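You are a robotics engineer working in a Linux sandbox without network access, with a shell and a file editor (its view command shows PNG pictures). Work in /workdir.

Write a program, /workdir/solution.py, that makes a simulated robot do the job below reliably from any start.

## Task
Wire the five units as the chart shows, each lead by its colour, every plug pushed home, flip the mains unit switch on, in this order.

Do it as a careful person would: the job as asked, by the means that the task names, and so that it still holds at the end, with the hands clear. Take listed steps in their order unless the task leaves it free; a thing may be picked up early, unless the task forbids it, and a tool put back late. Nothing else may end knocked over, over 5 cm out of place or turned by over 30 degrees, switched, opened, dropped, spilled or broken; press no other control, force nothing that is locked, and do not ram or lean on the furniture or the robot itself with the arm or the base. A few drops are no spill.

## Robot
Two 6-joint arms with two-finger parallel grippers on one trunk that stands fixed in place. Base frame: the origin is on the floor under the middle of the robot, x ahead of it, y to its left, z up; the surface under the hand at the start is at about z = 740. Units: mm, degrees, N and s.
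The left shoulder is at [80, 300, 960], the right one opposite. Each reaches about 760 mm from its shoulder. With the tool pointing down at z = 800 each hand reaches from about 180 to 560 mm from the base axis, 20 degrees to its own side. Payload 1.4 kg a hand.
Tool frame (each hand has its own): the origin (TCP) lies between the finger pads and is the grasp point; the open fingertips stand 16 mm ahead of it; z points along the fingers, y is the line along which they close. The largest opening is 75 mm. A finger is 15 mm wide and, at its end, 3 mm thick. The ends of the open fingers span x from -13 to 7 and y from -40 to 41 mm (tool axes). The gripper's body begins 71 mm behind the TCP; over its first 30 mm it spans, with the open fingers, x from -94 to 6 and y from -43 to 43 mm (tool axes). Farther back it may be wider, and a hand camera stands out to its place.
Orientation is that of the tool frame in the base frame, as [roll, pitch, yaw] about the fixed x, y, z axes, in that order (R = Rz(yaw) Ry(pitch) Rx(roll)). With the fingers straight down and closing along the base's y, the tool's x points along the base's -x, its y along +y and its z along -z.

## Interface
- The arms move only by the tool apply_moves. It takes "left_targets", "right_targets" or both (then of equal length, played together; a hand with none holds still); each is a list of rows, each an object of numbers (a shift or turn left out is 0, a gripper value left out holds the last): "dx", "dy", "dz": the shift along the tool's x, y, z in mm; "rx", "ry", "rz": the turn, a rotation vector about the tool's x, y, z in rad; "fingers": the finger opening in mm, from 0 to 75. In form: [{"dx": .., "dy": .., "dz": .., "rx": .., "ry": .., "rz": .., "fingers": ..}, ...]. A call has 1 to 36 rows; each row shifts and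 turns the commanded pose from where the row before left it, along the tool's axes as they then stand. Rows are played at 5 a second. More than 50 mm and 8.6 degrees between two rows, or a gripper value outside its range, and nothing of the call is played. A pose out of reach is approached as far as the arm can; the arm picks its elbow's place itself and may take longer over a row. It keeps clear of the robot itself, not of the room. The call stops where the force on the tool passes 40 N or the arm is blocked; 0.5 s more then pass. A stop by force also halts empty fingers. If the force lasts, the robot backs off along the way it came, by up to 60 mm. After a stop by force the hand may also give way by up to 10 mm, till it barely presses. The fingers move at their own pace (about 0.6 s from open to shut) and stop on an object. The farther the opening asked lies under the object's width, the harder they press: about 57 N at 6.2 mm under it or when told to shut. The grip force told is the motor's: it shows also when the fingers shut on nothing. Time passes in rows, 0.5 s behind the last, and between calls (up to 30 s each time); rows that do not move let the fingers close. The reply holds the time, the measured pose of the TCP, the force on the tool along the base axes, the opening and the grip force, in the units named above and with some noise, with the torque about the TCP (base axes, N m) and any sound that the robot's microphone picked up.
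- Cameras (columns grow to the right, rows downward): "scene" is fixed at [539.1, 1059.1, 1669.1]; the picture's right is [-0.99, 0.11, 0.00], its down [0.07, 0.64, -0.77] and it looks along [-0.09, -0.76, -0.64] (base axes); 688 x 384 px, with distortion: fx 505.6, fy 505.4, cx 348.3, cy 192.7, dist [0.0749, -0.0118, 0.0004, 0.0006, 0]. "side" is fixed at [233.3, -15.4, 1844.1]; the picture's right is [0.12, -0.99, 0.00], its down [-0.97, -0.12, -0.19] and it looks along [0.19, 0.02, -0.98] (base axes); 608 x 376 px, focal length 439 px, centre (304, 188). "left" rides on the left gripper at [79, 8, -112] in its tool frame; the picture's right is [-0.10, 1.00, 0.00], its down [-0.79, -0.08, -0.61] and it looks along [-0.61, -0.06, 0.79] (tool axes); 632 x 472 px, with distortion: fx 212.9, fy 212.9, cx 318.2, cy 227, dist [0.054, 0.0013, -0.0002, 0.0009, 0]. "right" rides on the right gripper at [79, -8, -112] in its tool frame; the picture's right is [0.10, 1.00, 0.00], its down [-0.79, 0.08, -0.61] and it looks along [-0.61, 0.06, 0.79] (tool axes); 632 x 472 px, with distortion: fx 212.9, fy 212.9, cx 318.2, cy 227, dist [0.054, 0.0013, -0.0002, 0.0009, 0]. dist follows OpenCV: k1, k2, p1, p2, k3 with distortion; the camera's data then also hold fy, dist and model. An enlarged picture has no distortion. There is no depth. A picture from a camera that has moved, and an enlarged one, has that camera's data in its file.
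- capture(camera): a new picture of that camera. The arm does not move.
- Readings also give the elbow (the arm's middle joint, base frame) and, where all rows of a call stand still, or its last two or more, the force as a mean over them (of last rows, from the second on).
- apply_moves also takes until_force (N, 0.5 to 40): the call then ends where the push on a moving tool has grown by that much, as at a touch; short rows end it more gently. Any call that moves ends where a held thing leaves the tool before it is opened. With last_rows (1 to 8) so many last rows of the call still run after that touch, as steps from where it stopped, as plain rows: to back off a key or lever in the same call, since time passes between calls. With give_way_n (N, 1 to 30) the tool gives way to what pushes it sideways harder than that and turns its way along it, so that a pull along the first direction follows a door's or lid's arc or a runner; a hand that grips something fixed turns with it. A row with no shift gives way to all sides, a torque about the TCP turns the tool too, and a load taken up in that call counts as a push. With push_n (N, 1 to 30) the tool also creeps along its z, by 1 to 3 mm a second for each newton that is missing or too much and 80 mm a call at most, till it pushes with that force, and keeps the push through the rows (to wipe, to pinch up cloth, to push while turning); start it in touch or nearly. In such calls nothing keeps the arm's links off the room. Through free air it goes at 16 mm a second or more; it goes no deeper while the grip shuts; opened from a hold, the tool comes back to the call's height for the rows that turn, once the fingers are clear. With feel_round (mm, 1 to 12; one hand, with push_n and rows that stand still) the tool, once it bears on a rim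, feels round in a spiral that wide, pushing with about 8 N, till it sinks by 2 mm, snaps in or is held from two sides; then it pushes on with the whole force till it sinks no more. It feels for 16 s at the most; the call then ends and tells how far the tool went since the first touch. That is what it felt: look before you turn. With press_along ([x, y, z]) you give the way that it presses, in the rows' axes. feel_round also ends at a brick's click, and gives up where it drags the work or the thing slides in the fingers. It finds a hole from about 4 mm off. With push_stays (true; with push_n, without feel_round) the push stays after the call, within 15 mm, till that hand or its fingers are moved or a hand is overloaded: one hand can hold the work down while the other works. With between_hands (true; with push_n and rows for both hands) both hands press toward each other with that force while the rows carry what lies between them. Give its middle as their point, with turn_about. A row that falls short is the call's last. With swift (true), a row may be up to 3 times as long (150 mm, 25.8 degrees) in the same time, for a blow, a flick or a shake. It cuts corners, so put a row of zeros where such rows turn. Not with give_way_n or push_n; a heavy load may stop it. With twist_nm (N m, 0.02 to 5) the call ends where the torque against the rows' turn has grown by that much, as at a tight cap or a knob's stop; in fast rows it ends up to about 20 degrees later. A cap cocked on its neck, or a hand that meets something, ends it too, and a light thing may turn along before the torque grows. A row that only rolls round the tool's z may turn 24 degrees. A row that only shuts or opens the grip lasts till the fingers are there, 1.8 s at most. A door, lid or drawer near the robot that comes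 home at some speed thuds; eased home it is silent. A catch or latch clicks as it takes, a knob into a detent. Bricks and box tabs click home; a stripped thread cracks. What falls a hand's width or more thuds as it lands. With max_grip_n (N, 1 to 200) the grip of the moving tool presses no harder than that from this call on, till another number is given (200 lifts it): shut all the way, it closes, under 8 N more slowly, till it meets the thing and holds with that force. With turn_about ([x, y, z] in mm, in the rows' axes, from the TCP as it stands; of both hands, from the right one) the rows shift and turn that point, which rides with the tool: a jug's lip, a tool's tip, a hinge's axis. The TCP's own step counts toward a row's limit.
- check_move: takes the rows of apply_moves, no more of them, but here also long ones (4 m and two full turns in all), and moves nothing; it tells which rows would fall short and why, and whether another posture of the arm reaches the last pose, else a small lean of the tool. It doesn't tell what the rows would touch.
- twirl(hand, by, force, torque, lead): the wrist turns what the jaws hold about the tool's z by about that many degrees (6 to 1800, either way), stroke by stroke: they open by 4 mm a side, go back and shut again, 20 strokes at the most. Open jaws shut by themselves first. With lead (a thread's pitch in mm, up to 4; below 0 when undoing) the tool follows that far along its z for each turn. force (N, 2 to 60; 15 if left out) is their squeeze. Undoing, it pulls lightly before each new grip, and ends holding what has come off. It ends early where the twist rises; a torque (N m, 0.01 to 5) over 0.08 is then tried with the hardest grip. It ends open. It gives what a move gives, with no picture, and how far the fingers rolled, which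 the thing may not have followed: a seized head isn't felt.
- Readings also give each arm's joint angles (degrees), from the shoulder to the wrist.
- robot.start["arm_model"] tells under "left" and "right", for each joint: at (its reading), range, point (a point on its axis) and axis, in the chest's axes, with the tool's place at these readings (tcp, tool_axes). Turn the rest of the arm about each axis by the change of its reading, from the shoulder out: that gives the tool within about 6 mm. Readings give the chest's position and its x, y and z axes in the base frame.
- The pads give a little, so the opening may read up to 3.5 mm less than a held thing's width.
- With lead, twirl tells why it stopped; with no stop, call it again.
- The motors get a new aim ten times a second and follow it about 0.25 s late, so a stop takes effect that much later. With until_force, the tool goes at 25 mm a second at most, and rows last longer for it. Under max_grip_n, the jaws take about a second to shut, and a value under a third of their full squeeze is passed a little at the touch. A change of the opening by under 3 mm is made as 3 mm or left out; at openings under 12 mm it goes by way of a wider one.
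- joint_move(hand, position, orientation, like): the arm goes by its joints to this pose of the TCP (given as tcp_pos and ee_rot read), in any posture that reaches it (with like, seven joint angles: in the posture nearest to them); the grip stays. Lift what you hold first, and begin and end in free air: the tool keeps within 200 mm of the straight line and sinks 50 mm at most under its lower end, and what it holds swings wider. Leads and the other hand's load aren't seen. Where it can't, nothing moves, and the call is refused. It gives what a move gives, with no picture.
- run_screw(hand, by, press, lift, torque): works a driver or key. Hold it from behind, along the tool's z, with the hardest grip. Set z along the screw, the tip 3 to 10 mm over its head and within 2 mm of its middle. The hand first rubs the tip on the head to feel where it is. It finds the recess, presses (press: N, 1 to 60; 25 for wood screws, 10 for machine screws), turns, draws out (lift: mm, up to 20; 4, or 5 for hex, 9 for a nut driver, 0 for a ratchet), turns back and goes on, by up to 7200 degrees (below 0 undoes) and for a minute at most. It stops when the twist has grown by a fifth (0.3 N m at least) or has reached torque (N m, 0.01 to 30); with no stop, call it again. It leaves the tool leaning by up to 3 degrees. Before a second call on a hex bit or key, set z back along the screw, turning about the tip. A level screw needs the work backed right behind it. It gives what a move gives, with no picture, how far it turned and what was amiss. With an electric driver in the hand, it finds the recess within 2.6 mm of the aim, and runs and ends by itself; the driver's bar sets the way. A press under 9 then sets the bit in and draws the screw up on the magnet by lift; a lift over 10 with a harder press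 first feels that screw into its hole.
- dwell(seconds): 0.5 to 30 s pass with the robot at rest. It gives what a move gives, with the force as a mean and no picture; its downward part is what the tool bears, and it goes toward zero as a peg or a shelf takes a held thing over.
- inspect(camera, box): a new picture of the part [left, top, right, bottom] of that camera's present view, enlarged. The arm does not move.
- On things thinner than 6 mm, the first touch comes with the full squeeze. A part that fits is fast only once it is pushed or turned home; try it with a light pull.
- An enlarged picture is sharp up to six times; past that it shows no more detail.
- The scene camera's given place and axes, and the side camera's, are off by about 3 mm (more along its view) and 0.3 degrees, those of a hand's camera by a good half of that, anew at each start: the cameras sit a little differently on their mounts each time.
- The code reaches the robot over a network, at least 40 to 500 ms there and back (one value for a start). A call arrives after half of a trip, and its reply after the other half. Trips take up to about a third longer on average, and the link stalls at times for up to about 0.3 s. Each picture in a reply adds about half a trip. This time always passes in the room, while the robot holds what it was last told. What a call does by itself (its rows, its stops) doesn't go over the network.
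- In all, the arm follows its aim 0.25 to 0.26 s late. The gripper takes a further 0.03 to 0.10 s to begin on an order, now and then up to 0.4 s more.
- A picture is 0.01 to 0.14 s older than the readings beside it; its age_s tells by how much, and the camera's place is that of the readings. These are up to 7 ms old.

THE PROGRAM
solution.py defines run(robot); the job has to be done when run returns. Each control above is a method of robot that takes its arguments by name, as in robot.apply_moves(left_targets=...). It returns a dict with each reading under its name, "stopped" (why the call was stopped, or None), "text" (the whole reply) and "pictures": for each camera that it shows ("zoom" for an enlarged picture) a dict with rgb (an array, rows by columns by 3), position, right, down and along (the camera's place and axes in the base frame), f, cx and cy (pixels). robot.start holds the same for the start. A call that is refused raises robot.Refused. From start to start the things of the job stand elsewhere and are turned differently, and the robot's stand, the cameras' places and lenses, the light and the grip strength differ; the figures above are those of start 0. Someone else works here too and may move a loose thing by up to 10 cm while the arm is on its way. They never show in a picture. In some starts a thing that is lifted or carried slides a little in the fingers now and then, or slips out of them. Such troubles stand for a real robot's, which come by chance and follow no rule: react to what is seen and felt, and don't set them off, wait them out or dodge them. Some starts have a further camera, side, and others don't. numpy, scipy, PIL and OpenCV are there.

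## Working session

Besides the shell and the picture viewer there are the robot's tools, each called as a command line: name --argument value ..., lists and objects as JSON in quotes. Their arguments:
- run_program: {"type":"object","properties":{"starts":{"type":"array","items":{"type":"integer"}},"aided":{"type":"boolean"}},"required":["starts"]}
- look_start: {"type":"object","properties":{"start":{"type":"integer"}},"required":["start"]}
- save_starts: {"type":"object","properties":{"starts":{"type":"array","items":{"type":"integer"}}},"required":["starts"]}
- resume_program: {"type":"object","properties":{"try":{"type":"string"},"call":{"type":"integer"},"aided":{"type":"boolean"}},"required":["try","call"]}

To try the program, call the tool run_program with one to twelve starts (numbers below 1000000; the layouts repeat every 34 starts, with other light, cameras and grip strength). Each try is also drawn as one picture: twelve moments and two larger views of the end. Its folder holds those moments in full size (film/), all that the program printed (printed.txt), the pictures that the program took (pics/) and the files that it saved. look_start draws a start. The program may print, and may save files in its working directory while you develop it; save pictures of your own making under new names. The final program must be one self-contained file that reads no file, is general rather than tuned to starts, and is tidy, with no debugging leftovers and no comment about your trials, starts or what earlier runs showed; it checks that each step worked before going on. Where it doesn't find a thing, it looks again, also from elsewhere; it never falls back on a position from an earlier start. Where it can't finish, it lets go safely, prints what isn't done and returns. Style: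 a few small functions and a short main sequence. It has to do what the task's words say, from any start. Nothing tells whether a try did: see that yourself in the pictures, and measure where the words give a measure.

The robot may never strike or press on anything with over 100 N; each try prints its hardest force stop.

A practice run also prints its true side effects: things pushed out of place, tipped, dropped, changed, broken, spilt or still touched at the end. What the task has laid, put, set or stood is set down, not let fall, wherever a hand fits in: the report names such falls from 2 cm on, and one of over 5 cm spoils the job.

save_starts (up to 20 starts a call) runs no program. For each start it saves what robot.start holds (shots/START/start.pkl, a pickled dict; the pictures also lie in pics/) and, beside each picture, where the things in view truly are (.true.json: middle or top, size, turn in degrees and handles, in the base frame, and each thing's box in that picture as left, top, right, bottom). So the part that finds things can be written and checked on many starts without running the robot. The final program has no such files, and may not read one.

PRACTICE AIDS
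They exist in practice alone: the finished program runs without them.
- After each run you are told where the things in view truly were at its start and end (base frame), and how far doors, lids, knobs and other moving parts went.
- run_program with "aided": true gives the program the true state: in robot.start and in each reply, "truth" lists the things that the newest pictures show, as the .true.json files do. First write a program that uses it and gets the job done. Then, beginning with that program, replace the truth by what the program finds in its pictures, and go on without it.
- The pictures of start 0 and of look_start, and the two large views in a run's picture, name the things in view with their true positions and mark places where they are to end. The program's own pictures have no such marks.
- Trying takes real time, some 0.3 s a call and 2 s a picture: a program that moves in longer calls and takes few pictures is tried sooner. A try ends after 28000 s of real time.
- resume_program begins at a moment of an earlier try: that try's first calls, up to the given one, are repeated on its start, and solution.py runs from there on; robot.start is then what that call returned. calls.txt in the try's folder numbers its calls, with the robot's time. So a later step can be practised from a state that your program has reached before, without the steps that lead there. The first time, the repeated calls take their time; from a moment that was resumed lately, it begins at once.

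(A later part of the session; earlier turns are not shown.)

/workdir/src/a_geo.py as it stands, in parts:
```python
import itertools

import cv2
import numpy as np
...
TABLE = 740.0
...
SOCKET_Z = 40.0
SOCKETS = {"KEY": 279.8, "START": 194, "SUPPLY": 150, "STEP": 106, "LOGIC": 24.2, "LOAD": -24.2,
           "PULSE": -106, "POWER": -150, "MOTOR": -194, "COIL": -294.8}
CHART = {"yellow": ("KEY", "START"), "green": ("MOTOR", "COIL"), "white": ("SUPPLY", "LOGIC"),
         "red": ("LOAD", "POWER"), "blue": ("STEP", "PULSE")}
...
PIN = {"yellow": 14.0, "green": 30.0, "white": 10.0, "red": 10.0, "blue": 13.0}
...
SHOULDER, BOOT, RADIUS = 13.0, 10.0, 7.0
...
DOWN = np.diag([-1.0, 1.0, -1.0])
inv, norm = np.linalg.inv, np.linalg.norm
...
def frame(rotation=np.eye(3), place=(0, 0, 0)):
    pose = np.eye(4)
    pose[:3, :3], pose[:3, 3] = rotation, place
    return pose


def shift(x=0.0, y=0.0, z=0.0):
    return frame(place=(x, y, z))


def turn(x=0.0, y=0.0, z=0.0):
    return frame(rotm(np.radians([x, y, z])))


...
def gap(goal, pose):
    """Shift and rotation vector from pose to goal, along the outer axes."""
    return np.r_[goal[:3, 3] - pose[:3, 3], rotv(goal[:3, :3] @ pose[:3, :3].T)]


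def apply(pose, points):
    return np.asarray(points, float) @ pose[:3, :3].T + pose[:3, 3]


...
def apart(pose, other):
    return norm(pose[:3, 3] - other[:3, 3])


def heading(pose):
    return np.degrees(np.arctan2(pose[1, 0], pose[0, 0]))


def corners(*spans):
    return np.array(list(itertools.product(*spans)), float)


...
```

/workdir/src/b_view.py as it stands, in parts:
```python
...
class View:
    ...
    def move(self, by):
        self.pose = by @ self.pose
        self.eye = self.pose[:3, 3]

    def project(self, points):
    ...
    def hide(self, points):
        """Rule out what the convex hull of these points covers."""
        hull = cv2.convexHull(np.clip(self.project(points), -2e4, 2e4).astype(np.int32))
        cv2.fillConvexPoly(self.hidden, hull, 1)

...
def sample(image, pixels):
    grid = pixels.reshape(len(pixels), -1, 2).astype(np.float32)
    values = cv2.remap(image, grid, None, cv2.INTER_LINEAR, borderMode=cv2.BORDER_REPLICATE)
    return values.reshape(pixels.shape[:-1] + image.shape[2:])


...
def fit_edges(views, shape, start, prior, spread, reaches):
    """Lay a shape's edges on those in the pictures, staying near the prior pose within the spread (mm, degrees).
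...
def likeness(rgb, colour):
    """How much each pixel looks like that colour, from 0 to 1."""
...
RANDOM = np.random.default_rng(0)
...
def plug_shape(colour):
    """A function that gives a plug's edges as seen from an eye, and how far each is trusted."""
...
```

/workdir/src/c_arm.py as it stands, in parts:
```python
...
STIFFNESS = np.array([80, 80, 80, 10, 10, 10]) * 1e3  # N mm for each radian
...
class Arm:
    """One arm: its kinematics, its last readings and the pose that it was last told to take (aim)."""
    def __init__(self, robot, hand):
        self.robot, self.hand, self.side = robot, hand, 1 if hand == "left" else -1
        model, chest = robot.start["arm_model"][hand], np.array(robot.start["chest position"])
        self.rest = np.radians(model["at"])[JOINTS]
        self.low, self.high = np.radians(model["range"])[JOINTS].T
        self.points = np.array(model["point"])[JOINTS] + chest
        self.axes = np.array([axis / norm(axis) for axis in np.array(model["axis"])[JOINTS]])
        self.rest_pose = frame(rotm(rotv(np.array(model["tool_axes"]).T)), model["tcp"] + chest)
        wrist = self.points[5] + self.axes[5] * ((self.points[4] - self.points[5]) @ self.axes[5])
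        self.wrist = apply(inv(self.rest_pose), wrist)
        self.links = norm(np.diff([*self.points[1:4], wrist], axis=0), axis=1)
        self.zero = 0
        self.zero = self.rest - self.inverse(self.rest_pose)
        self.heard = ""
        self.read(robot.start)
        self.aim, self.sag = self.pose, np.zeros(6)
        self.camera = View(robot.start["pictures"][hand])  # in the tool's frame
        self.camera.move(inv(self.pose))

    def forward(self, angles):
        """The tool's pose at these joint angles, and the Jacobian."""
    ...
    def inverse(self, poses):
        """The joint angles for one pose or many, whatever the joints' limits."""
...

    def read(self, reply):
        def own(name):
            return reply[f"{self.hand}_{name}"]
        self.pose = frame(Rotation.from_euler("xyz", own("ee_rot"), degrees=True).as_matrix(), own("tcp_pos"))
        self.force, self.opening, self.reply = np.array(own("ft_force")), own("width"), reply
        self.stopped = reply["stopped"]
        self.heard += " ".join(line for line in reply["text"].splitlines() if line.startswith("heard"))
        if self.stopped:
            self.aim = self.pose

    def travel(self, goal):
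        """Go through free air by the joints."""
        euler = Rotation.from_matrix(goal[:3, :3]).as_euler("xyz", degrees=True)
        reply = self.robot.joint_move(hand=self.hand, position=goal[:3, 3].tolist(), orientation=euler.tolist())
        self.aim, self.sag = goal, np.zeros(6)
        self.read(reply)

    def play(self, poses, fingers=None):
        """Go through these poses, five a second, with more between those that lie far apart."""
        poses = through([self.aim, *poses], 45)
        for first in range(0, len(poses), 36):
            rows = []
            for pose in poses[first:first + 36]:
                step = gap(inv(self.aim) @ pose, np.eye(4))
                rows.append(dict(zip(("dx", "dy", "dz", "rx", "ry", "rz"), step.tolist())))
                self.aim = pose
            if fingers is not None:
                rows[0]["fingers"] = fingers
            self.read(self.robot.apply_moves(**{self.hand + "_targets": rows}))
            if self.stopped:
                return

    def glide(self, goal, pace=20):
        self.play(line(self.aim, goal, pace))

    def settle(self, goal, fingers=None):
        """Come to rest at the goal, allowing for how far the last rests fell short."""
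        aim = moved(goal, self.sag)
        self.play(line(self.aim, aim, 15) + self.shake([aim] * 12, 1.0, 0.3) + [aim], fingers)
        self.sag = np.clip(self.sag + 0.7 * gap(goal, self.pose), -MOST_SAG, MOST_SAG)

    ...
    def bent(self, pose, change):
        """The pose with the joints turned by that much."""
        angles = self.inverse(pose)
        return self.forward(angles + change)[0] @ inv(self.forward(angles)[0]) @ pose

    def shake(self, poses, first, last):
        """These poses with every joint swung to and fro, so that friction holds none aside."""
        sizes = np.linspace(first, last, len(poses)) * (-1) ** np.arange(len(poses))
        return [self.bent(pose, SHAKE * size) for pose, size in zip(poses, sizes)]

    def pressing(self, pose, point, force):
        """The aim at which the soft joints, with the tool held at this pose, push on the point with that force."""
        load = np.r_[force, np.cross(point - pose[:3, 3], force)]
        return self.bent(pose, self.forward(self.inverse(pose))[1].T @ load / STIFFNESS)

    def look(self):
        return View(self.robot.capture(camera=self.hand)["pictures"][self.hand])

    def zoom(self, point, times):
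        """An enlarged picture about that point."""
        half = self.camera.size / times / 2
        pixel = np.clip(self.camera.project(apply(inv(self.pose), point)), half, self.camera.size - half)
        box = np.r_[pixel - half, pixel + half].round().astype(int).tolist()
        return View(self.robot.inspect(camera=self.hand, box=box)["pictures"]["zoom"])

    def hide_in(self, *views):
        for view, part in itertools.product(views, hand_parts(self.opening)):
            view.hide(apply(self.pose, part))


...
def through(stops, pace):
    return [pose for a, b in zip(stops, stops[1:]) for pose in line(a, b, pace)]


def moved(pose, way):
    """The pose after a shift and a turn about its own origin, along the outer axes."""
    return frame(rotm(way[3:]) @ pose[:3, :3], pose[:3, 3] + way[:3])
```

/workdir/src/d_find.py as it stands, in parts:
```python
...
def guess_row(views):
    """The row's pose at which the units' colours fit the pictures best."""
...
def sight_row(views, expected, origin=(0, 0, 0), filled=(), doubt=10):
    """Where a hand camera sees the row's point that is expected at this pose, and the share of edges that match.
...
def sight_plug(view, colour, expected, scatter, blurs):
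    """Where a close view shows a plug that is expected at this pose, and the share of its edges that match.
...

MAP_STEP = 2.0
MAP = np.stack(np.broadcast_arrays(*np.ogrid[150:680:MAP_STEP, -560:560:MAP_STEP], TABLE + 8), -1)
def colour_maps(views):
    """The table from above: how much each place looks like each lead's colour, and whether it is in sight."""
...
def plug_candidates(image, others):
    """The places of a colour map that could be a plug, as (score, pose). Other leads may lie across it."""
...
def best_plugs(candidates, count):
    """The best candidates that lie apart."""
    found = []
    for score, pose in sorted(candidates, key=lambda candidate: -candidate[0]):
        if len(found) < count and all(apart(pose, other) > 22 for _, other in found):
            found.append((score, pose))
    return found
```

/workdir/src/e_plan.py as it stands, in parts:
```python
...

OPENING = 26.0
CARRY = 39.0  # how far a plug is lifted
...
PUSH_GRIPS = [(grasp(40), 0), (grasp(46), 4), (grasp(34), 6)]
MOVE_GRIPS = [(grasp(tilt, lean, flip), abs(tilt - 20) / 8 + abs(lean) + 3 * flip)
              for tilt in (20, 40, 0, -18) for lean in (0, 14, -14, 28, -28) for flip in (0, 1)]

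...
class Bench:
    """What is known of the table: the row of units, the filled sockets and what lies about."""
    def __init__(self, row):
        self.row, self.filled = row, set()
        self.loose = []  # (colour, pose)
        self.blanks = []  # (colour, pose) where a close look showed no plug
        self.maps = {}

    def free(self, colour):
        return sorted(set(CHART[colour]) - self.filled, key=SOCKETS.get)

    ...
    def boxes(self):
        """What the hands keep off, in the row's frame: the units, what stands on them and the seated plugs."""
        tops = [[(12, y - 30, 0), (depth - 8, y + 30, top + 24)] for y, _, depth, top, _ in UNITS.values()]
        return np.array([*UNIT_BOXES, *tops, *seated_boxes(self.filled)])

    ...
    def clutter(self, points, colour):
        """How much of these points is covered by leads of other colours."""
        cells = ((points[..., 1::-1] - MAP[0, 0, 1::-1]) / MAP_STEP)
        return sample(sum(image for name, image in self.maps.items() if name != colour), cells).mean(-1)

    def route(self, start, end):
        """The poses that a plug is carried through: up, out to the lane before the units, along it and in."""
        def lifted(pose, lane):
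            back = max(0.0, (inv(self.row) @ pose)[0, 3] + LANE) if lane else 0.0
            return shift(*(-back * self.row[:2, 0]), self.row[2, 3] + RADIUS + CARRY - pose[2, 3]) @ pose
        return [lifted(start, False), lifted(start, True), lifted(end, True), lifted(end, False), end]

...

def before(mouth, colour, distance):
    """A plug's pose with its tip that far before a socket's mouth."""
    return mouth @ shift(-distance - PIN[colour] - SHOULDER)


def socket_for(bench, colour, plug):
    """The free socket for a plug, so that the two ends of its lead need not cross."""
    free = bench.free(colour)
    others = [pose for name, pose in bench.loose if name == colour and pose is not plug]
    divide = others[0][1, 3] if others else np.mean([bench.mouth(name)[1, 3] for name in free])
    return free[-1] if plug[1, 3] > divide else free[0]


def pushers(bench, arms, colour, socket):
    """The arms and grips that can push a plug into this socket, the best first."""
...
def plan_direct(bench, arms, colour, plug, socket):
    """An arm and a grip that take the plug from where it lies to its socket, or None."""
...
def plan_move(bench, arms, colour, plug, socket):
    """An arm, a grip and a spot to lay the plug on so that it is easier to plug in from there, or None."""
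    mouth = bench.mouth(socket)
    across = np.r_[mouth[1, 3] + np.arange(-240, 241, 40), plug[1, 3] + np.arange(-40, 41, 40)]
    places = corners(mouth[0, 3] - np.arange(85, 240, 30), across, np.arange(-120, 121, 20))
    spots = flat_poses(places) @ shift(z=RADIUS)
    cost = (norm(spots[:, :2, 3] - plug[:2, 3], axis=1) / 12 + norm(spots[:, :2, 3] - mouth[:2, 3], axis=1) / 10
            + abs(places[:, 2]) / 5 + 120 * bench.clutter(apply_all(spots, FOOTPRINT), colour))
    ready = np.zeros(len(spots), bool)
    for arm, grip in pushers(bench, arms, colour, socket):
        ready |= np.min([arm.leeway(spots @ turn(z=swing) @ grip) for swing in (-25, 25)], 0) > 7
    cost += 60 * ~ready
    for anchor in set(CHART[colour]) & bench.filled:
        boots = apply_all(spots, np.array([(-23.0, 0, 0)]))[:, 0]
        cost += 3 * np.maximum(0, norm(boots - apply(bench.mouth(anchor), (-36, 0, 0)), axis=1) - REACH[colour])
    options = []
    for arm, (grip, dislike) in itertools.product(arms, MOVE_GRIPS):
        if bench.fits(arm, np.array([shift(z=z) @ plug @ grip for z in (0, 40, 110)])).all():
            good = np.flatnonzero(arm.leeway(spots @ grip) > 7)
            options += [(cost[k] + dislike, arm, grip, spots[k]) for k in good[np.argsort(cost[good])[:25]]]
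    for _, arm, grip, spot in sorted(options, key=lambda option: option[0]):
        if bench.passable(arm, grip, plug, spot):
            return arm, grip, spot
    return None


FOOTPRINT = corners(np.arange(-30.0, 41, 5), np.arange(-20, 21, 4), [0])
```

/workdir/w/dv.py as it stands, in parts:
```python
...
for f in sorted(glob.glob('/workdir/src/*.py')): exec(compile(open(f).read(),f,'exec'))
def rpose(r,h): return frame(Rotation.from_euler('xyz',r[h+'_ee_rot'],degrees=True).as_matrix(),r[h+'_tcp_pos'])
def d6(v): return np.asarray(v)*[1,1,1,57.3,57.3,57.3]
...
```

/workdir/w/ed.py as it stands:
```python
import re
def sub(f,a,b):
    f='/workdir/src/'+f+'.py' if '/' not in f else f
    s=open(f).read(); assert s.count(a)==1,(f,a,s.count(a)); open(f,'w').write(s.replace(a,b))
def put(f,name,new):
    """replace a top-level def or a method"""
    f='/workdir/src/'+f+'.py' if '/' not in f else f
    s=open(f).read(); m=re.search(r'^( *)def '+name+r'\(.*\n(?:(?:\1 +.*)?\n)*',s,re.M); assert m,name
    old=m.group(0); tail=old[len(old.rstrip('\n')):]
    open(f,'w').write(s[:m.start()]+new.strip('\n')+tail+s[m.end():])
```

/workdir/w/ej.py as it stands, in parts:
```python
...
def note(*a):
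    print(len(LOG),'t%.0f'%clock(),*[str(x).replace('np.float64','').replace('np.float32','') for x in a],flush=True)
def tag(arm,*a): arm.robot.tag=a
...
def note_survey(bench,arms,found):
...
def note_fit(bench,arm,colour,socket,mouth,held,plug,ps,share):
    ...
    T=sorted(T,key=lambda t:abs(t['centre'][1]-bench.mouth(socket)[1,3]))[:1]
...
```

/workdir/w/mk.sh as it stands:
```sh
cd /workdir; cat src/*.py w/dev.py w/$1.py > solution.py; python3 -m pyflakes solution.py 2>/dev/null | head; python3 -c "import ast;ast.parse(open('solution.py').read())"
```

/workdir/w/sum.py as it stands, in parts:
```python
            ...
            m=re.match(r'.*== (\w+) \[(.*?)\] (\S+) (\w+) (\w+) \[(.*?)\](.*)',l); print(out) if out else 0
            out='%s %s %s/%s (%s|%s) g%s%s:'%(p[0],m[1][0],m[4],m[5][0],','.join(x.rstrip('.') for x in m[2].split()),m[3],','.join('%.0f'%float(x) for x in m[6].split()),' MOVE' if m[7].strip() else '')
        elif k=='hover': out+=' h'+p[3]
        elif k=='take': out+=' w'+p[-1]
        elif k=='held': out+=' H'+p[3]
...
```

View /workdir/w/m.png

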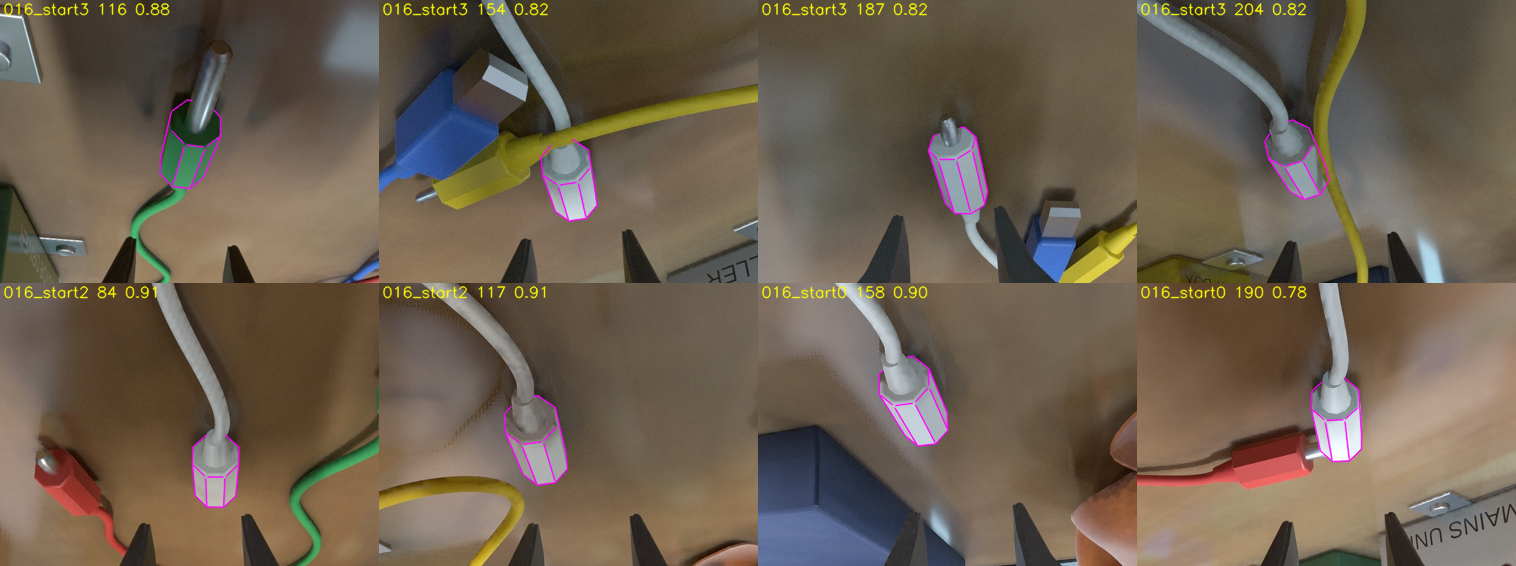

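```bash
cd /workdir; cat > /tmp/p.py <<'EOF'
import sys; sys.path.insert(0,'/workdir/w')
from ed import *
# ---- geometry
sub('a_geo','''def corners(*spans):''','''def unrolled(pose):
    """The pose turned about its x till its y lies nearest to the outer y."""
    return pose @ turn(x=np.degrees(np.arctan2(pose[1, 2], pose[1, 1])))


def corners(*spans):''')
sub('a_geo','import itertools\n','import itertools\nfrom collections import Counter, namedtuple\n')
# ---- arm
sub('c_arm','''        self.heard = ""
        self.read(robot.start)''','''        self.sounds = set()
        self.read(robot.start)''')
put('c_arm','read','''
    def read(self, reply):
        def own(name):
            return reply[f"{self.hand}_{name}"]
        self.pose = frame(Rotation.from_euler("xyz", own("ee_rot"), degrees=True).as_matrix(), own("tcp_pos"))
        self.opening, self.stopped = own("width"), reply["stopped"]
        note_reply(self, reply)
        if self.stopped:
            self.aim = self.pose

    def call(self, control, **arguments):
        """Use a control of the robot, and listen for a plug that snaps home or pops out."""
        reply = getattr(self.robot, control)(**arguments)
        heard = " ".join(text for text in reply["text"].splitlines() if text.startswith("heard"))
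        self.sounds |= {sound for sound in ("snap", "pop") if sound in heard}
        return reply
''')
put('c_arm','travel','''
    def travel(self, goal):
        """Go through free air, by the joints or else straight."""
        euler = Rotation.from_matrix(goal[:3, :3]).as_euler("xyz", degrees=True)
        self.sag = np.zeros(6)
        try:
            reply = self.call("joint_move", hand=self.hand, position=goal[:3, 3].tolist(), orientation=euler.tolist())
        except self.robot.Refused:
            note("REFUSED")
            return self.glide(goal, 30)
        self.aim = goal
        self.read(reply)
''')
sub('c_arm','self.robot.apply_moves(**','self.call("apply_moves", **')
sub('c_arm','self.robot.capture(camera','self.call("capture", camera')
sub('c_arm','self.robot.inspect(camera','self.call("inspect", camera')
put('c_arm','pressing','''
    def pressing(self, pose, point, force, torque):
        """The aim at which the soft joints, with the tool held at this pose, load its point with force and torque."""
        load = np.r_[force, torque + np.cross(pose[:3, :3] @ point, force)]
        return self.bent(pose, self.forward(self.inverse(pose))[1].T @ load / STIFFNESS)
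''')
# ---- finding
sub('d_find','''MAP_STEP = 2.0''','''def lies_reversed(view, colour, plug):
    """Whether the view shows that the plug's lead leaves it at the other end than this pose says."""
    end = np.sign(apply(inv(plug), view.eye)[0])
    fan = np.multiply.outer(np.arange(16, 32, 5), np.exp(1j * np.linspace(-0.7, 0.7, 29)))
    points = apply(plug, np.stack([end * (SHOULDER + fan.real), fan.imag, np.full(fan.shape, -1)], -1))
    like = sample(cv2.GaussianBlur(likeness(view.rgb, colour), (0, 0), 3), view.project(points))
    lead = np.mean(like.max(1) - np.percentile(like, 20, axis=1))
    note("  lead", end, round(float(lead), 2))
    return lead > 0.6 if end > 0 else lead < 0.25


MAP_STEP = 2.0''')
# ---- planning
sub('e_plan','OPENING = 26.0','OPENING = 28.0')
put('e_plan','grasp','''
def grasp(tilt, lean=0, flip=0, back=0):
    """The tool's pose in the frame of a lying plug: leaning back and aside, a fingertip's corner at the table."""
    height = 0.5 - RADIUS + 6 * abs(np.sin(np.radians(tilt))) + 13 * abs(np.sin(np.radians(lean)))
    place = shift(-1.5 - back, 0, height)
    return place @ turn(z=180 * flip) @ turn(x=lean) @ turn(y=-tilt) @ frame(DOWN) @ shift(z=-16)
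''')
sub('e_plan','''MOVE_GRIPS = [(grasp(tilt, lean, flip), abs(tilt - 20) / 8 + abs(lean) + 3 * flip)
              for tilt in (20, 40, 0, -18) for lean in (0, 14, -14, 28, -28) for flip in (0, 1)]''',
'''MOVE_GRIPS = [(grasp(tilt, lean, flip, back), abs(tilt - 20) / 8 + abs(lean) + 3 * flip + 1.5 * back)
              for tilt in (20, 40, 0, -18) for lean in (0, 14, -14, 28, -28) for flip in (0, 1) for back in (0, 42)]


def by_lead(grip):
    """Whether this grip takes a plug by the lead behind it."""
    return apply(grip, (0, 0, 16))[0] < -SHOULDER''')
sub('e_plan','''        self.row, self.filled = row, set()
        self.loose = []  # (colour, pose)
        self.blanks = []  # (colour, pose) where a close look showed no plug
''','''        self.row, self.filled = row, set()
        self.unsure = set()  # filled sockets whose plug may not be home
        self.loose = []  # (colour, pose)
        self.blanks = []  # (colour, pose) where a close look showed no plug
        self.turned = []  # (colour, pose) where it showed one lying the other way round
        self.setbacks = Counter()
''')
put('e_plan','doubt','''
    def judge(self, colour, score, pose):
        """A possible plug after what close looks showed there. Its own lead may also hang down there from a socket."""
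        def near(places):
            return [place for name, place in places if name == colour and apart(pose, place) < 15]
        seated = [self.mouth(socket) @ shift(-25, 0, -33) for socket in self.filled & set(CHART[colour])]
        score -= len(near(self.blanks)) + 0.4 * any(apart(pose, place) < 35 for place in seated)
        return score, (near(self.turned) or [pose])[-1]
''')
sub('e_plan','''            options += [(cost[k] + dislike, arm''','''            dislike += 120 * bench.clutter(apply(plug @ grip @ shift(z=16), FINGERPRINT)[None], colour)[0]
            dislike += RANDOM.uniform(0, 30 * bench.setbacks[colour])
            options += [(cost[k] + dislike, arm''')
sub('e_plan','''FOOTPRINT = corners(np.arange(-30.0, 41, 5), np.arange(-20, 21, 4), [0])''','''FOOTPRINT = corners(np.arange(-30.0, 41, 5), np.arange(-20, 21, 4), [0])
FINGERPRINT = corners(np.arange(-12.0, 13, 3), np.arange(-15, 16, 3), [0])
Step = namedtuple("Step", "colour plug socket arm grip spot")  # with a spot, the plug is only laid there


def next_step(bench, arms):
    """The plug to handle next and how: begun leads first, and plugs that lie near the units and free of others."""
    options = []
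    for colour, plug in bench.loose:
        socket = socket_for(bench, colour, plug)
        direct = plan_direct(bench, arms, colour, plug, socket) if bench.setbacks[colour] < 2 else None
        cost = (1500 * bench.clutter(apply(plug, FINGERPRINT)[None], colour)[0] - (inv(bench.row) @ plug)[0, 3]
                - 300 * (len(bench.free(colour)) == 1) + 60 * (direct is None) + 100 * bench.setbacks[colour])
        options.append((cost, colour, plug, socket, direct))
    for _, colour, plug, socket, direct in sorted(options, key=lambda option: option[0]):
        plan = (*direct, None) if direct else plan_move(bench, arms, colour, plug, socket)
        if plan:
            return Step(colour, plug, socket, *plan)
    return None''')
EOF
python3 /tmp/p.py
cat > src/f_job.py <<'EOF'


# ---------------------------------------------------------------- looking over the table

# Places of a hand: x, y (to its own side), z, and how far it leans back.
LOOKOUTS = [(260, 210, 1017, 12), (330, 120, 980, 5), (250, 390, 1000, 8), (370, 260, 950, 0)]
PARK = (280, 390, 990, 10)


class Trouble(Exception):
    """A step did not work out."""


def station(arm, x, y, z, tilt):
    return shift(x, y * arm.side, z) @ turn(y=-tilt) @ frame(DOWN)


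def look_over(arm, lookout):
    """The whole picture from a lookout, and its middle enlarged."""
    arm.travel(station(arm, *lookout))
    if arm.opening > 3:
        arm.grip(0)
    views = [arm.look(), arm.zoom(apply(arm.pose, (0, 0, 280)), 2)]
    arm.hide_in(*views)
    return views


def find_row(arms):
    """The row's pose, from where each hand's camera finds itself against the row."""
    for lookout in LOOKOUTS:
        sights = [look_over(arm, lookout) for arm in arms]
        guess = guess_row([views[0] for views in sights])
        fits = [sight_row(views, guess, doubt=20) for views in sights]
        note("row", [round(share, 2) for _, share in fits])
        if min(share for _, share in fits) > 0.75:
            read = np.array([arm.pose[:2, 3] @ (1, 1j) for arm in arms])
            seen = np.array([(inv(row) @ arm.pose)[:2, 3] @ (1, 1j) for arm, (row, _) in zip(arms, fits)])
            yaw = np.angle((read[0] - read[1]) / (seen[0] - seen[1]))
            origin = read.mean() - seen.mean() * np.exp(1j * yaw)
            note("row", origin, np.degrees(yaw))
            return shift(origin.real, origin.imag, TABLE) @ turn(z=np.degrees(yaw))
    raise Trouble("the units were not found")


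def survey(bench, arms, lookout):
    """Note where the leads and their loose plugs lie now."""
    found, bench.maps = {colour: [] for colour in CHART}, dict.fromkeys(CHART, 0)
    for arm in arms:
        tag(arm, "survey", set(bench.filled), bench.row)
        views = look_over(arm, lookout)
        row, share = sight_row(views, bench.row, filled=bench.filled)
        for view in views:
            view.move(bench.row @ inv(row) if share > 0.65 else np.eye(4))
            for box in bench.boxes():
                view.hide(apply(bench.row, corners(*box.T)))
        maps = {colour: image * (MAP[..., 1] * arm.side > -110) for colour, image in colour_maps(views)[0].items()}
        for colour, image in maps.items():
            bench.maps[colour] = np.maximum(bench.maps[colour], image)
            found[colour] += [bench.judge(colour, score, pose)
                              for score, pose in plug_candidates(image, sum(maps.values()) - image)
                              if pose[1, 3] * arm.side > -70]
    bench.loose = [(colour, pose) for colour in CHART
                   for score, pose in best_plugs(found[colour], len(bench.free(colour))) if score > 1.0]
    note_survey(bench, arms, found)


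# ---------------------------------------------------------------- taking and laying down a plug

COARSE, FINE = (1.5, 0.9, 0.55, 0.3), (0.5, 0.35, 0.25, 0.18)


def holds(arm, grip):
    least, most = (1.5, 11) if by_lead(grip) else (11.3, 15.5)
    return least < arm.opening < most


def make_room(arms, arm, poses):
    """Take the other arm aside if this one is to come near the middle."""
    if min(apply(pose, point)[1] * arm.side for pose in poses for point in (arm.wrist, (0, 0, 0))) < 90:
        other = arms[arm is arms[0]]
        other.travel(station(other, *PARK))


def hover(arm, colour, plug, grip, height, doubt):
    """Bring the open hand over a lying plug. Gives the view from there and the plug's pose in it, or None."""
    tag(arm, "hover", colour, plug, grip)
    arm.settle(shift(z=height) @ plug @ grip, fingers=OPENING)
    view, seen, share = arm.zoom(plug[:3, 3], 4), None, 0.0
    for wide in doubt * np.array([1, 1.4, 1.8]):
        if share < 0.8:
            fit = sight_plug(view, colour, plug, (wide, wide, doubt / 2, 5, 3, doubt * 0.8), COARSE)
            seen, share = max((seen, share), fit, key=lambda fit: fit[1]) if seen is not None else fit
    note("hover", round(share, 2), d6(gap(seen, plug)).round(1))
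    return view, shift(*seen[:3, 3]) @ turn(z=heading(seen)) if share > 0.6 else None


def spot_plug(bench, step):
    """Make sure of a plug from close by. Gives its pose as the hand's camera sees it."""
    colour, plug, _, arm, grip, _ = step
    view, seen = hover(arm, colour, shift(z=-5) @ plug, grip, 41, 10)
    if seen is None:
        bench.blanks.append((colour, plug))
        raise Trouble("no plug where one was seen")
    if lies_reversed(view, colour, seen):
        bench.turned.append((colour, shift(*plug[:3, 3]) @ turn(z=heading(seen) + 180)))
        raise Trouble("the plug lies the other way round")
    _, nearer = hover(arm, colour, seen, grip, 21, 4)
    return seen if nearer is None else nearer


def take(bench, step):
    """Come down round a plug and grip it; failing that, come down behind it and comb other leads off it."""
    _, plug, _, arm, grip, _ = step
    arm.travel(shift(z=110) @ plug @ grip)
    for behind in (0, 24, 42):
        if behind and not bench.fits(arm, np.array([plug @ shift(-behind) @ grip])).all():
            break
        seen = spot_plug(bench, step)
        tag(arm, "take")
        stops = [shift(*arm.sag[:2], z) @ seen @ shift(-back - 3) @ grip
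                 for z, back in ((21, behind), (-9, behind), (-9, 0))]
        arm.play(through([arm.aim, *stops], 4))
        note("take", behind, d6(gap(arm.pose, seen @ grip)).round(1))
        arm.grip(0)
        note("width", arm.opening)
        if holds(arm, grip):
            return seen
        arm.grip(OPENING)
        arm.glide(shift(z=45) @ arm.aim, 10)
    raise Trouble("the fingers did not close on the plug")


def sight_held(arm, colour, grip):
    """The pose, in the tool's frame, of a plug that has just been gripped."""
    tag(arm, "held", colour, grip)
    expected = arm.pose @ inv(grip)
    plug, share = sight_plug(arm.zoom(apply(expected, (15, 0, 0)), 4), colour, expected, (3, 1.5, 2, 5, 3, 1.5), FINE)
    note("held", round(share, 2), d6(gap(inv(expected) @ plug, np.eye(4))).round(1))
    return inv(arm.pose) @ plug


def carry(arm, grip, stops):
    """Carry a plug through these poses."""
    tag(arm, "carry")
    arm.play(through([arm.aim, *(pose @ grip for pose in stops)], 14))
    if arm.stopped or not holds(arm, grip):
        raise Trouble("the plug was lost or held back on its way")


def let_go(arm, back=0):
    """Open the fingers and rise."""
    arm.grip(OPENING)
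    arm.glide(shift(-back, 0, 50) @ arm.aim, 12)
    arm.glide(shift(-back, 0, 55) @ arm.aim, 30)


def recover(bench, arm):
    """Lay down what the hand holds, clear of the units, and rise."""
    tag(arm, "recover")
    if 1.5 < arm.opening < OPENING - 4:
        tips = apply(arm.pose, (0, 0, 16))
        back = np.clip(apply(inv(bench.row), tips)[0] + 110, 0, 110) if tips[2] > TABLE + 15 else 0
        arm.glide(shift(-back) @ arm.aim, 8)
        arm.glide(shift(z=TABLE - 12 - tips[2]) @ arm.aim, 6)
    let_go(arm, 10)


# ---------------------------------------------------------------- plugging in

def sight_fit(bench, arm, colour, socket, mouth, held):
    """Look at the socket and at the plug in the hand. Gives the socket's mouth as seen, the plug in the tool's frame
    and the tool's pose at which the plug's tip just enters."""
    tag(arm, "fit", colour, socket, mouth, held)
    expected = arm.pose @ held
    whole, near = arm.look(), arm.zoom(apply(expected, (15, 0, 0)), 4)
    plug, plug_share = fit_edges([near], plug_shape(colour), expected, expected, (0.7, 0.5, 0.5, 3, 1, 0.5), (5, 3, 3))
    slid, slid_share = sight_plug(near, colour, expected, (3, 1, 2, 5, 5, 1), FINE)
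    if slid_share > plug_share + 0.15:
        note("slid", plug_share, slid_share)
        plug, plug_share = slid, slid_share
    arm.hide_in(whole, near)
    for view in (whole, near):
        view.hide(apply(plug, corners((-40, SHOULDER), (-8, 8), (-8, 8))))
        view.hide(apply(plug, corners((0, SHOULDER + PIN[colour]), (-4, 4), (-4, 4))))
    mouth, share = sight_row([whole, near], mouth, (0, SOCKETS[socket], SOCKET_Z), bench.filled, doubt=5)
    note_fit(bench, arm, colour, socket, mouth, held, plug, plug_share, share)
    if share < 0.5 or plug_share < 0.3:
        raise Trouble("the plug or its socket was not seen")
    held = inv(arm.pose) @ plug
    way = gap(before(mouth, colour, 0) @ inv(unrolled(held)), arm.pose)
    way[:3] = bench.row[:3, :3] @ mouth[:3, :3].T @ way[:3]
    return mouth, held, moved(arm.pose, way)


def press(arm, bases, point, axis, forces, rock=0):
    """Push on a point of the tool with these forces in turn, rocking it by that torque (N mm) so that it can't jam."""
    torques = RANDOM.uniform(-1, 1, (len(bases), 3)) * (0.5, 1, 1) * rock
    torques[-1] = 0
    poses = [arm.pressing(base, point, axis * force, torque) for base, force, torque in zip(bases, forces, torques)]
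    arm.play(arm.shake(poses[:-1], 0.9, 0.7) + poses[-1:])


def advance(arm, start, axis, force, give=0.25):
    """How far the tool has gone along the axis, without what the arm gives (mm for each N) under that force."""
    return (arm.pose - start)[:3, 3] @ axis - give * force * (not arm.stopped)


def feel_in(arm, entry, axis, tip, wide):
    """Rub the pin over its socket's mouth, then push. Gives whether it went in."""
    tag(arm, "feel")
    start, depths = moved(entry, arm.sag), [0]
    rub = np.interp(np.linspace(0, 4, 17), range(5), (0, -1, 0, 1, 0))
    for force, heights in ((3, [0] * 9), (3, rub * wide), (8, [0] * 7), (13, [0] * 9)):
        base = shift(*axis * depths[-1]) @ start
        press(arm, [shift(z=height) @ base for height in heights], tip, axis, [force] * len(heights), 25 * (force - 3))
        depths.append(advance(arm, entry, axis, force))
        note("  feel", force, round(depths[-1], 1), d6(gap(arm.pose, entry)).round(1), arm.force, arm.sounds)
    return "snap" in arm.sounds or depths[-1] - depths[1] > 1.5 or depths[-1] > 3.5


def push_home(arm, grip, entry, axis, tip):
    """Push a pin that has entered ever harder, till it snaps home. Gives whether it did."""
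    tag(arm, "push")
    depth = advance(arm, entry, axis, 13)
    for peak in (16, 19, 22, 25, 28, 30, 30, 30, 32, 32):
        if "snap" in arm.sounds or not holds(arm, grip):
            break
        rest = min(peak, 17)
        forces = [rest, peak, peak, peak, rest, rest, peak, peak, peak, rest, rest]
        press(arm, [shift(*axis * depth) @ moved(entry, arm.sag)] * len(forces), tip, axis, forces, 450)
        depth = advance(arm, entry, axis, rest)
        note("  push", peak, round(depth, 1), d6(gap(arm.pose, entry)).round(1), arm.force, arm.sounds, (arm.stopped or "")[25:60])
    ease(arm)
    return "snap" in arm.sounds


def ease(arm):
    """Stop pushing."""
    arm.play([arm.pose])
    arm.play([arm.pose])


def plug_in(bench, step, held):
    """Line the held plug up with its socket by sight and push it home."""
    colour, _, socket, arm, grip, _ = step
    mouth, axis = shift(z=-5) @ bench.mouth(socket), bench.row[:3, 0]
    entry = before(mouth, colour, 0) @ inv(unrolled(held))
    arm.sag = np.zeros(6)
    arm.sounds.discard("snap")
    for distances, aside, wide in (((22, 5), 0, 3), ((8, 5), 1.5, 6), ((8, 5), -1.5, 6), ((14, 5), 0, 8)):
        for distance in distances:
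            arm.settle(shift(*-axis * distance) @ entry)
            if not holds(arm, grip):
                raise Trouble("the plug slipped out of the fingers")
            mouth, held, entry = sight_fit(bench, arm, colour, socket, mouth, held)
        tip, entry = apply(held, (SHOULDER + PIN[colour], 0, 0)), shift(y=aside) @ entry
        if feel_in(arm, entry, axis, tip, wide):
            home = push_home(arm, grip, entry, axis, tip)
            if home or advance(arm, entry, axis, 0) > 5:
                note("HOME" if home else "NO SNAP")
                bench.filled.add(socket)
                bench.unsure |= set() if home else {socket}
                return let_go(arm, 20)
        note("MISS")
        ease(arm)
    raise Trouble("the plug did not go in")


def sight_seated(bench, arm, colour, socket, grip):
    """Look down on a socket. Gives its mouth as seen, and the plug in it or None."""
    tag(arm, "seated", colour, socket)
    mouth, place = shift(z=-5) @ bench.mouth(socket), before(np.eye(4), colour, -0.7 * PIN[colour])
    arm.settle(shift(z=36) @ mouth @ place @ grip, fingers=OPENING)
    whole, near = arm.look(), arm.zoom((mouth @ place)[:3, 3], 4)
    arm.hide_in(whole, near)
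    mouth, share = sight_row([whole, near], mouth, (0, SOCKETS[socket], SOCKET_Z), bench.filled)
    if share < 0.5:
        raise Trouble("the socket was not seen")
    plug, share = sight_plug(near, colour, mouth @ place, (PIN[colour] / 2, 0.7, 0.7, 5, 3, 2), COARSE)
    note("seated", socket, round(share, 2), d6(gap(inv(mouth) @ plug @ shift(SHOULDER), np.eye(4))).round(1))
    return mouth, plug if share > 0.55 and norm((inv(mouth) @ plug)[1:3, 3]) < 6 else None


def secure(bench, arms, socket, arm, grip):
    """Look at a plug that may not be home, and push it in with a fresh grip if it stands out."""
    colour, axis = colour_of(socket), bench.row[:3, 0]
    over = shift(z=100) @ before(bench.mouth(socket), colour, 0) @ grip
    make_room(arms, arm, [over])
    arm.travel(over)
    mouth, plug = sight_seated(bench, arm, colour, socket, grip)
    if plug is None:
        bench.filled.remove(socket)
    elif apply(inv(mouth) @ plug, (SHOULDER, 0, 0))[0] < -2:
        goal = shift(*plug[:3, 3]) @ frame(mouth[:3, :3]) @ grip
        arm.settle(shift(z=20) @ goal)
        arm.glide(moved(shift(z=-2) @ goal, arm.sag), 4)
        arm.grip(0)
        note("regrip", d6(gap(arm.pose, goal)).round(1), arm.opening)
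        arm.sounds.discard("snap")
        if holds(arm, grip):
            _, held, entry = sight_fit(bench, arm, colour, socket, mouth, sight_held(arm, colour, grip))
            push_home(arm, grip, entry, axis, apply(held, (SHOULDER + PIN[colour], 0, 0)))
        if "snap" not in arm.sounds:
            raise Trouble("the plug is not home")
    bench.unsure.remove(socket)


def handle(bench, arms, step):
    """Take a plug and put it into its socket or on the spot."""
    colour, plug, socket, arm, grip, spot = step
    end = before(bench.mouth(socket), colour, 25) if spot is None else spot
    note_step(step)
    make_room(arms, arm, [plug @ grip, end @ grip])
    seen = take(bench, step)
    held = sight_held(arm, colour, grip) if spot is None else None
    carry(arm, grip, bench.route(seen, end)[:-1])
    if spot is None:
        plug_in(bench, step, held)
    else:
        arm.glide(shift(z=-14) @ spot @ grip, 6)
        let_go(arm)


def try_plug(bench, arms, step):
    try:
        handle(bench, arms, step)
        bench.setbacks[step.colour] = 0
        bench.turned.clear()
    except Trouble as trouble:
        print(f"{step.colour} lead: {trouble}")
        bench.setbacks[step.colour] += 1
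        recover(bench, step.arm)


def try_socket(bench, arms, socket):
    options = pushers(bench, arms, colour_of(socket), socket)
    arm, grip = options[bench.setbacks[socket] % len(options)]
    try:
        secure(bench, arms, socket, arm, grip)
    except Trouble as trouble:
        print(f"{socket} socket: {trouble}")
        bench.setbacks[socket] += 1
    let_go(arm, 20)


def wire(bench, arms):
    """Handle plug after plug, with a new look over the table before each. After a pop, check all that are in."""
    misses = 0
    for _ in range(LIMIT):
        if any("pop" in arm.sounds for arm in arms):
            note("POP")
            bench.unsure |= bench.filled
        for arm in arms:
            arm.sounds.clear()
        if bench.unsure:
            try_socket(bench, arms, min(bench.unsure, key=lambda socket: (bench.setbacks[socket], SOCKETS[socket])))
        elif len(bench.filled) < len(SOCKETS) and misses <= 2 * len(LOOKOUTS):
            survey(bench, arms, LOOKOUTS[misses % len(LOOKOUTS)])
            step = next_step(bench, arms)
            misses = 0 if step else misses + 1
            if step:
                try_plug(bench, arms, step)
            elif misses == len(LOOKOUTS):
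                bench.blanks.clear()
    missing = sorted(set(SOCKETS) - bench.filled | bench.unsure)
    if missing:
        raise Trouble(f"no plug is home in {', '.join(missing)}, and the switch is left off")


LIMIT = 30

# ---------------------------------------------------------------- the switch

KNOB, THROW = (45.0, 0.0, 87.0), 9.0  # the middle of the knob's way in the row's frame; on is to the right


def sight_knob(bench, arm, height):
    """Look at the switch. Gives the middle of its way as the hand's camera sees it, and where along it the knob is."""
    tag(arm, "knob")
    middle = bench.row @ shift(*KNOB)
    arm.settle(shift(-45, 0, height) @ middle @ grasp(42), fingers=40)
    views = [arm.look(), arm.zoom(middle[:3, 3], 3)]
    arm.hide_in(*views)
    seen, share = sight_row(views, middle, KNOB, bench.filled)
    across = np.arange(-24.0, 25)
    points = apply(seen, corners([-7], across, (-3, 0, 3)))
    red = sample(likeness(views[1].rgb, "red"), views[1].project(points)[None]).reshape(-1, 3).mean(1)
    note("knob", round(share, 2), round(float(red.sum()), 1), round(red @ across / (red.sum() + 1e-6), 1), d6(gap(seen, middle)))
    if share < 0.55 or red.sum() < 5:
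        return None, None
    way = bench.row[:3, :3] @ seen[:3, :3].T @ (seen - arm.pose)[:3, 3]
    return frame(bench.row[:3, :3], arm.pose[:3, 3] + way), red @ across / red.sum()


def slide_knob(arm, start, axis, way):
    """Grip the knob at this pose of the tool and push it ever harder, till it has gone its way and stands."""
    arm.settle(shift(z=25) @ start)
    arm.glide(moved(shift(z=-3) @ start, arm.sag), 4)
    arm.grip(0)
    note("knob grip", d6(gap(arm.pose, start)), arm.opening)
    start, gone = arm.pose, [0, 0]
    for peak in (6, 10, 14, 18, 22, 26, 30) if 7 < arm.opening < 16 else ():
        forces = [min(peak, 17), *[peak] * 4, *[min(peak, 17)] * 2]
        press(arm, [shift(*axis * gone[-1]) @ start] * len(forces), (0, 0, 9), axis, forces)
        gone.append(advance(arm, start, axis, forces[-1], give=0.6))
        note("  slide", peak, round(gone[-1], 1), d6(gap(arm.pose, start)).round(1), arm.force, arm.stopped)
        if gone[-2] > way - 3 and gone[-1] - gone[-2] < 1.5:
            break
    ease(arm)
    arm.grip(40)
    arm.glide(shift(z=40) @ arm.aim, 12)


def switch_on(bench, arms):
    """Slide the knob over till it is seen at the end of its way."""
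    middle, grip = bench.row @ shift(*KNOB), grasp(42)
    arm = arms[int(middle[1, 3] < 0)]
    make_room(arms, arm, [middle @ grip])
    arm.travel(shift(-45, 0, 70) @ middle @ grip)
    for height in (35, 35, 45, 28, 55, 35):
        middle, place = sight_knob(bench, arm, height)
        if middle is not None and place < 1 - THROW:
            return
        if middle is not None:
            slide_knob(arm, middle @ shift(y=place) @ grip, -bench.row[:3, 1], place + THROW)
    raise Trouble("the switch was not seen to be on")


def main(robot):
    arms = [Arm(robot, "left"), Arm(robot, "right")]
    try:
        bench = Bench(find_row(arms))
        wire(bench, arms)
        switch_on(bench, arms)
        print("All plugs are home and the switch is on.")
    except Trouble as trouble:
        print(f"Not done: {trouble}.")
    for arm in arms:
        arm.travel(station(arm, *PARK))
EOF
cat > /tmp/p.py <<'EOF'
import sys; sys.path.insert(0,'/workdir/w')
from ed import *
sub('e_plan','''def before(mouth''','''def colour_of(socket):
    return next(colour for colour, pair in CHART.items() if socket in pair)


def before(mouth''')
open('/workdir/w/ej.py','a').write('''def note_reply(arm,reply): arm.force=np.array(reply[arm.hand+'_ft_force']); arm.reply=reply
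def note_step(s):
    note("==",s.colour,s.plug[:2,3],round(heading(s.plug)),s.socket,s.arm.hand,d6(gap(s.grip@inv(frame(DOWN)),np.eye(4)))[3:],"" if s.spot is None else (s.spot[:2,3],round(heading(s.spot)),'LEAD'*int(by_lead(s.grip))))
''')
sub('/workdir/w/dv.py','def rpose','def note(*a): pass\ntag=note_reply=note_step=note_fit=note_survey=note\ndef rpose')
sub('/workdir/w/sum.py',"elif k=='take': out+=' w'+p[-1]","elif k=='take': out+=(' COMB'+p[3] if p[3]!='0' else '')\n        elif k=='width': out+=' w'+p[-1]\n        elif k=='lead': out+=' L'+p[-1]+('pin' if p[-2][0]!='-' else '')\n        elif k=='slide': out+=' s%s:%s'%(p[3],p[4])\n        elif k=='knob': out+=' '+' '.join(p[2:6])[:24] if p[3]!='grip' else ' w'+p[-1]")
sub('/workdir/w/sum.py',"' MOVE' if m[7].strip() else ''","(' MOVE'+' LEAD'*('LEAD' in l)) if m[7].strip() else ''")
EOF
python3 /tmp/p.py; sh w/mk.sh ej; python3 w/pl.py 7 21 33
```

```text
7 [528.   40.5]  ddddddmmmd xmin 271 near 12
21 [478.   -9.5]  mdmmddmmdm xmin 227 near 7
33 [528.  -59.5]  mddmdddddm xmin 242 near 18
```

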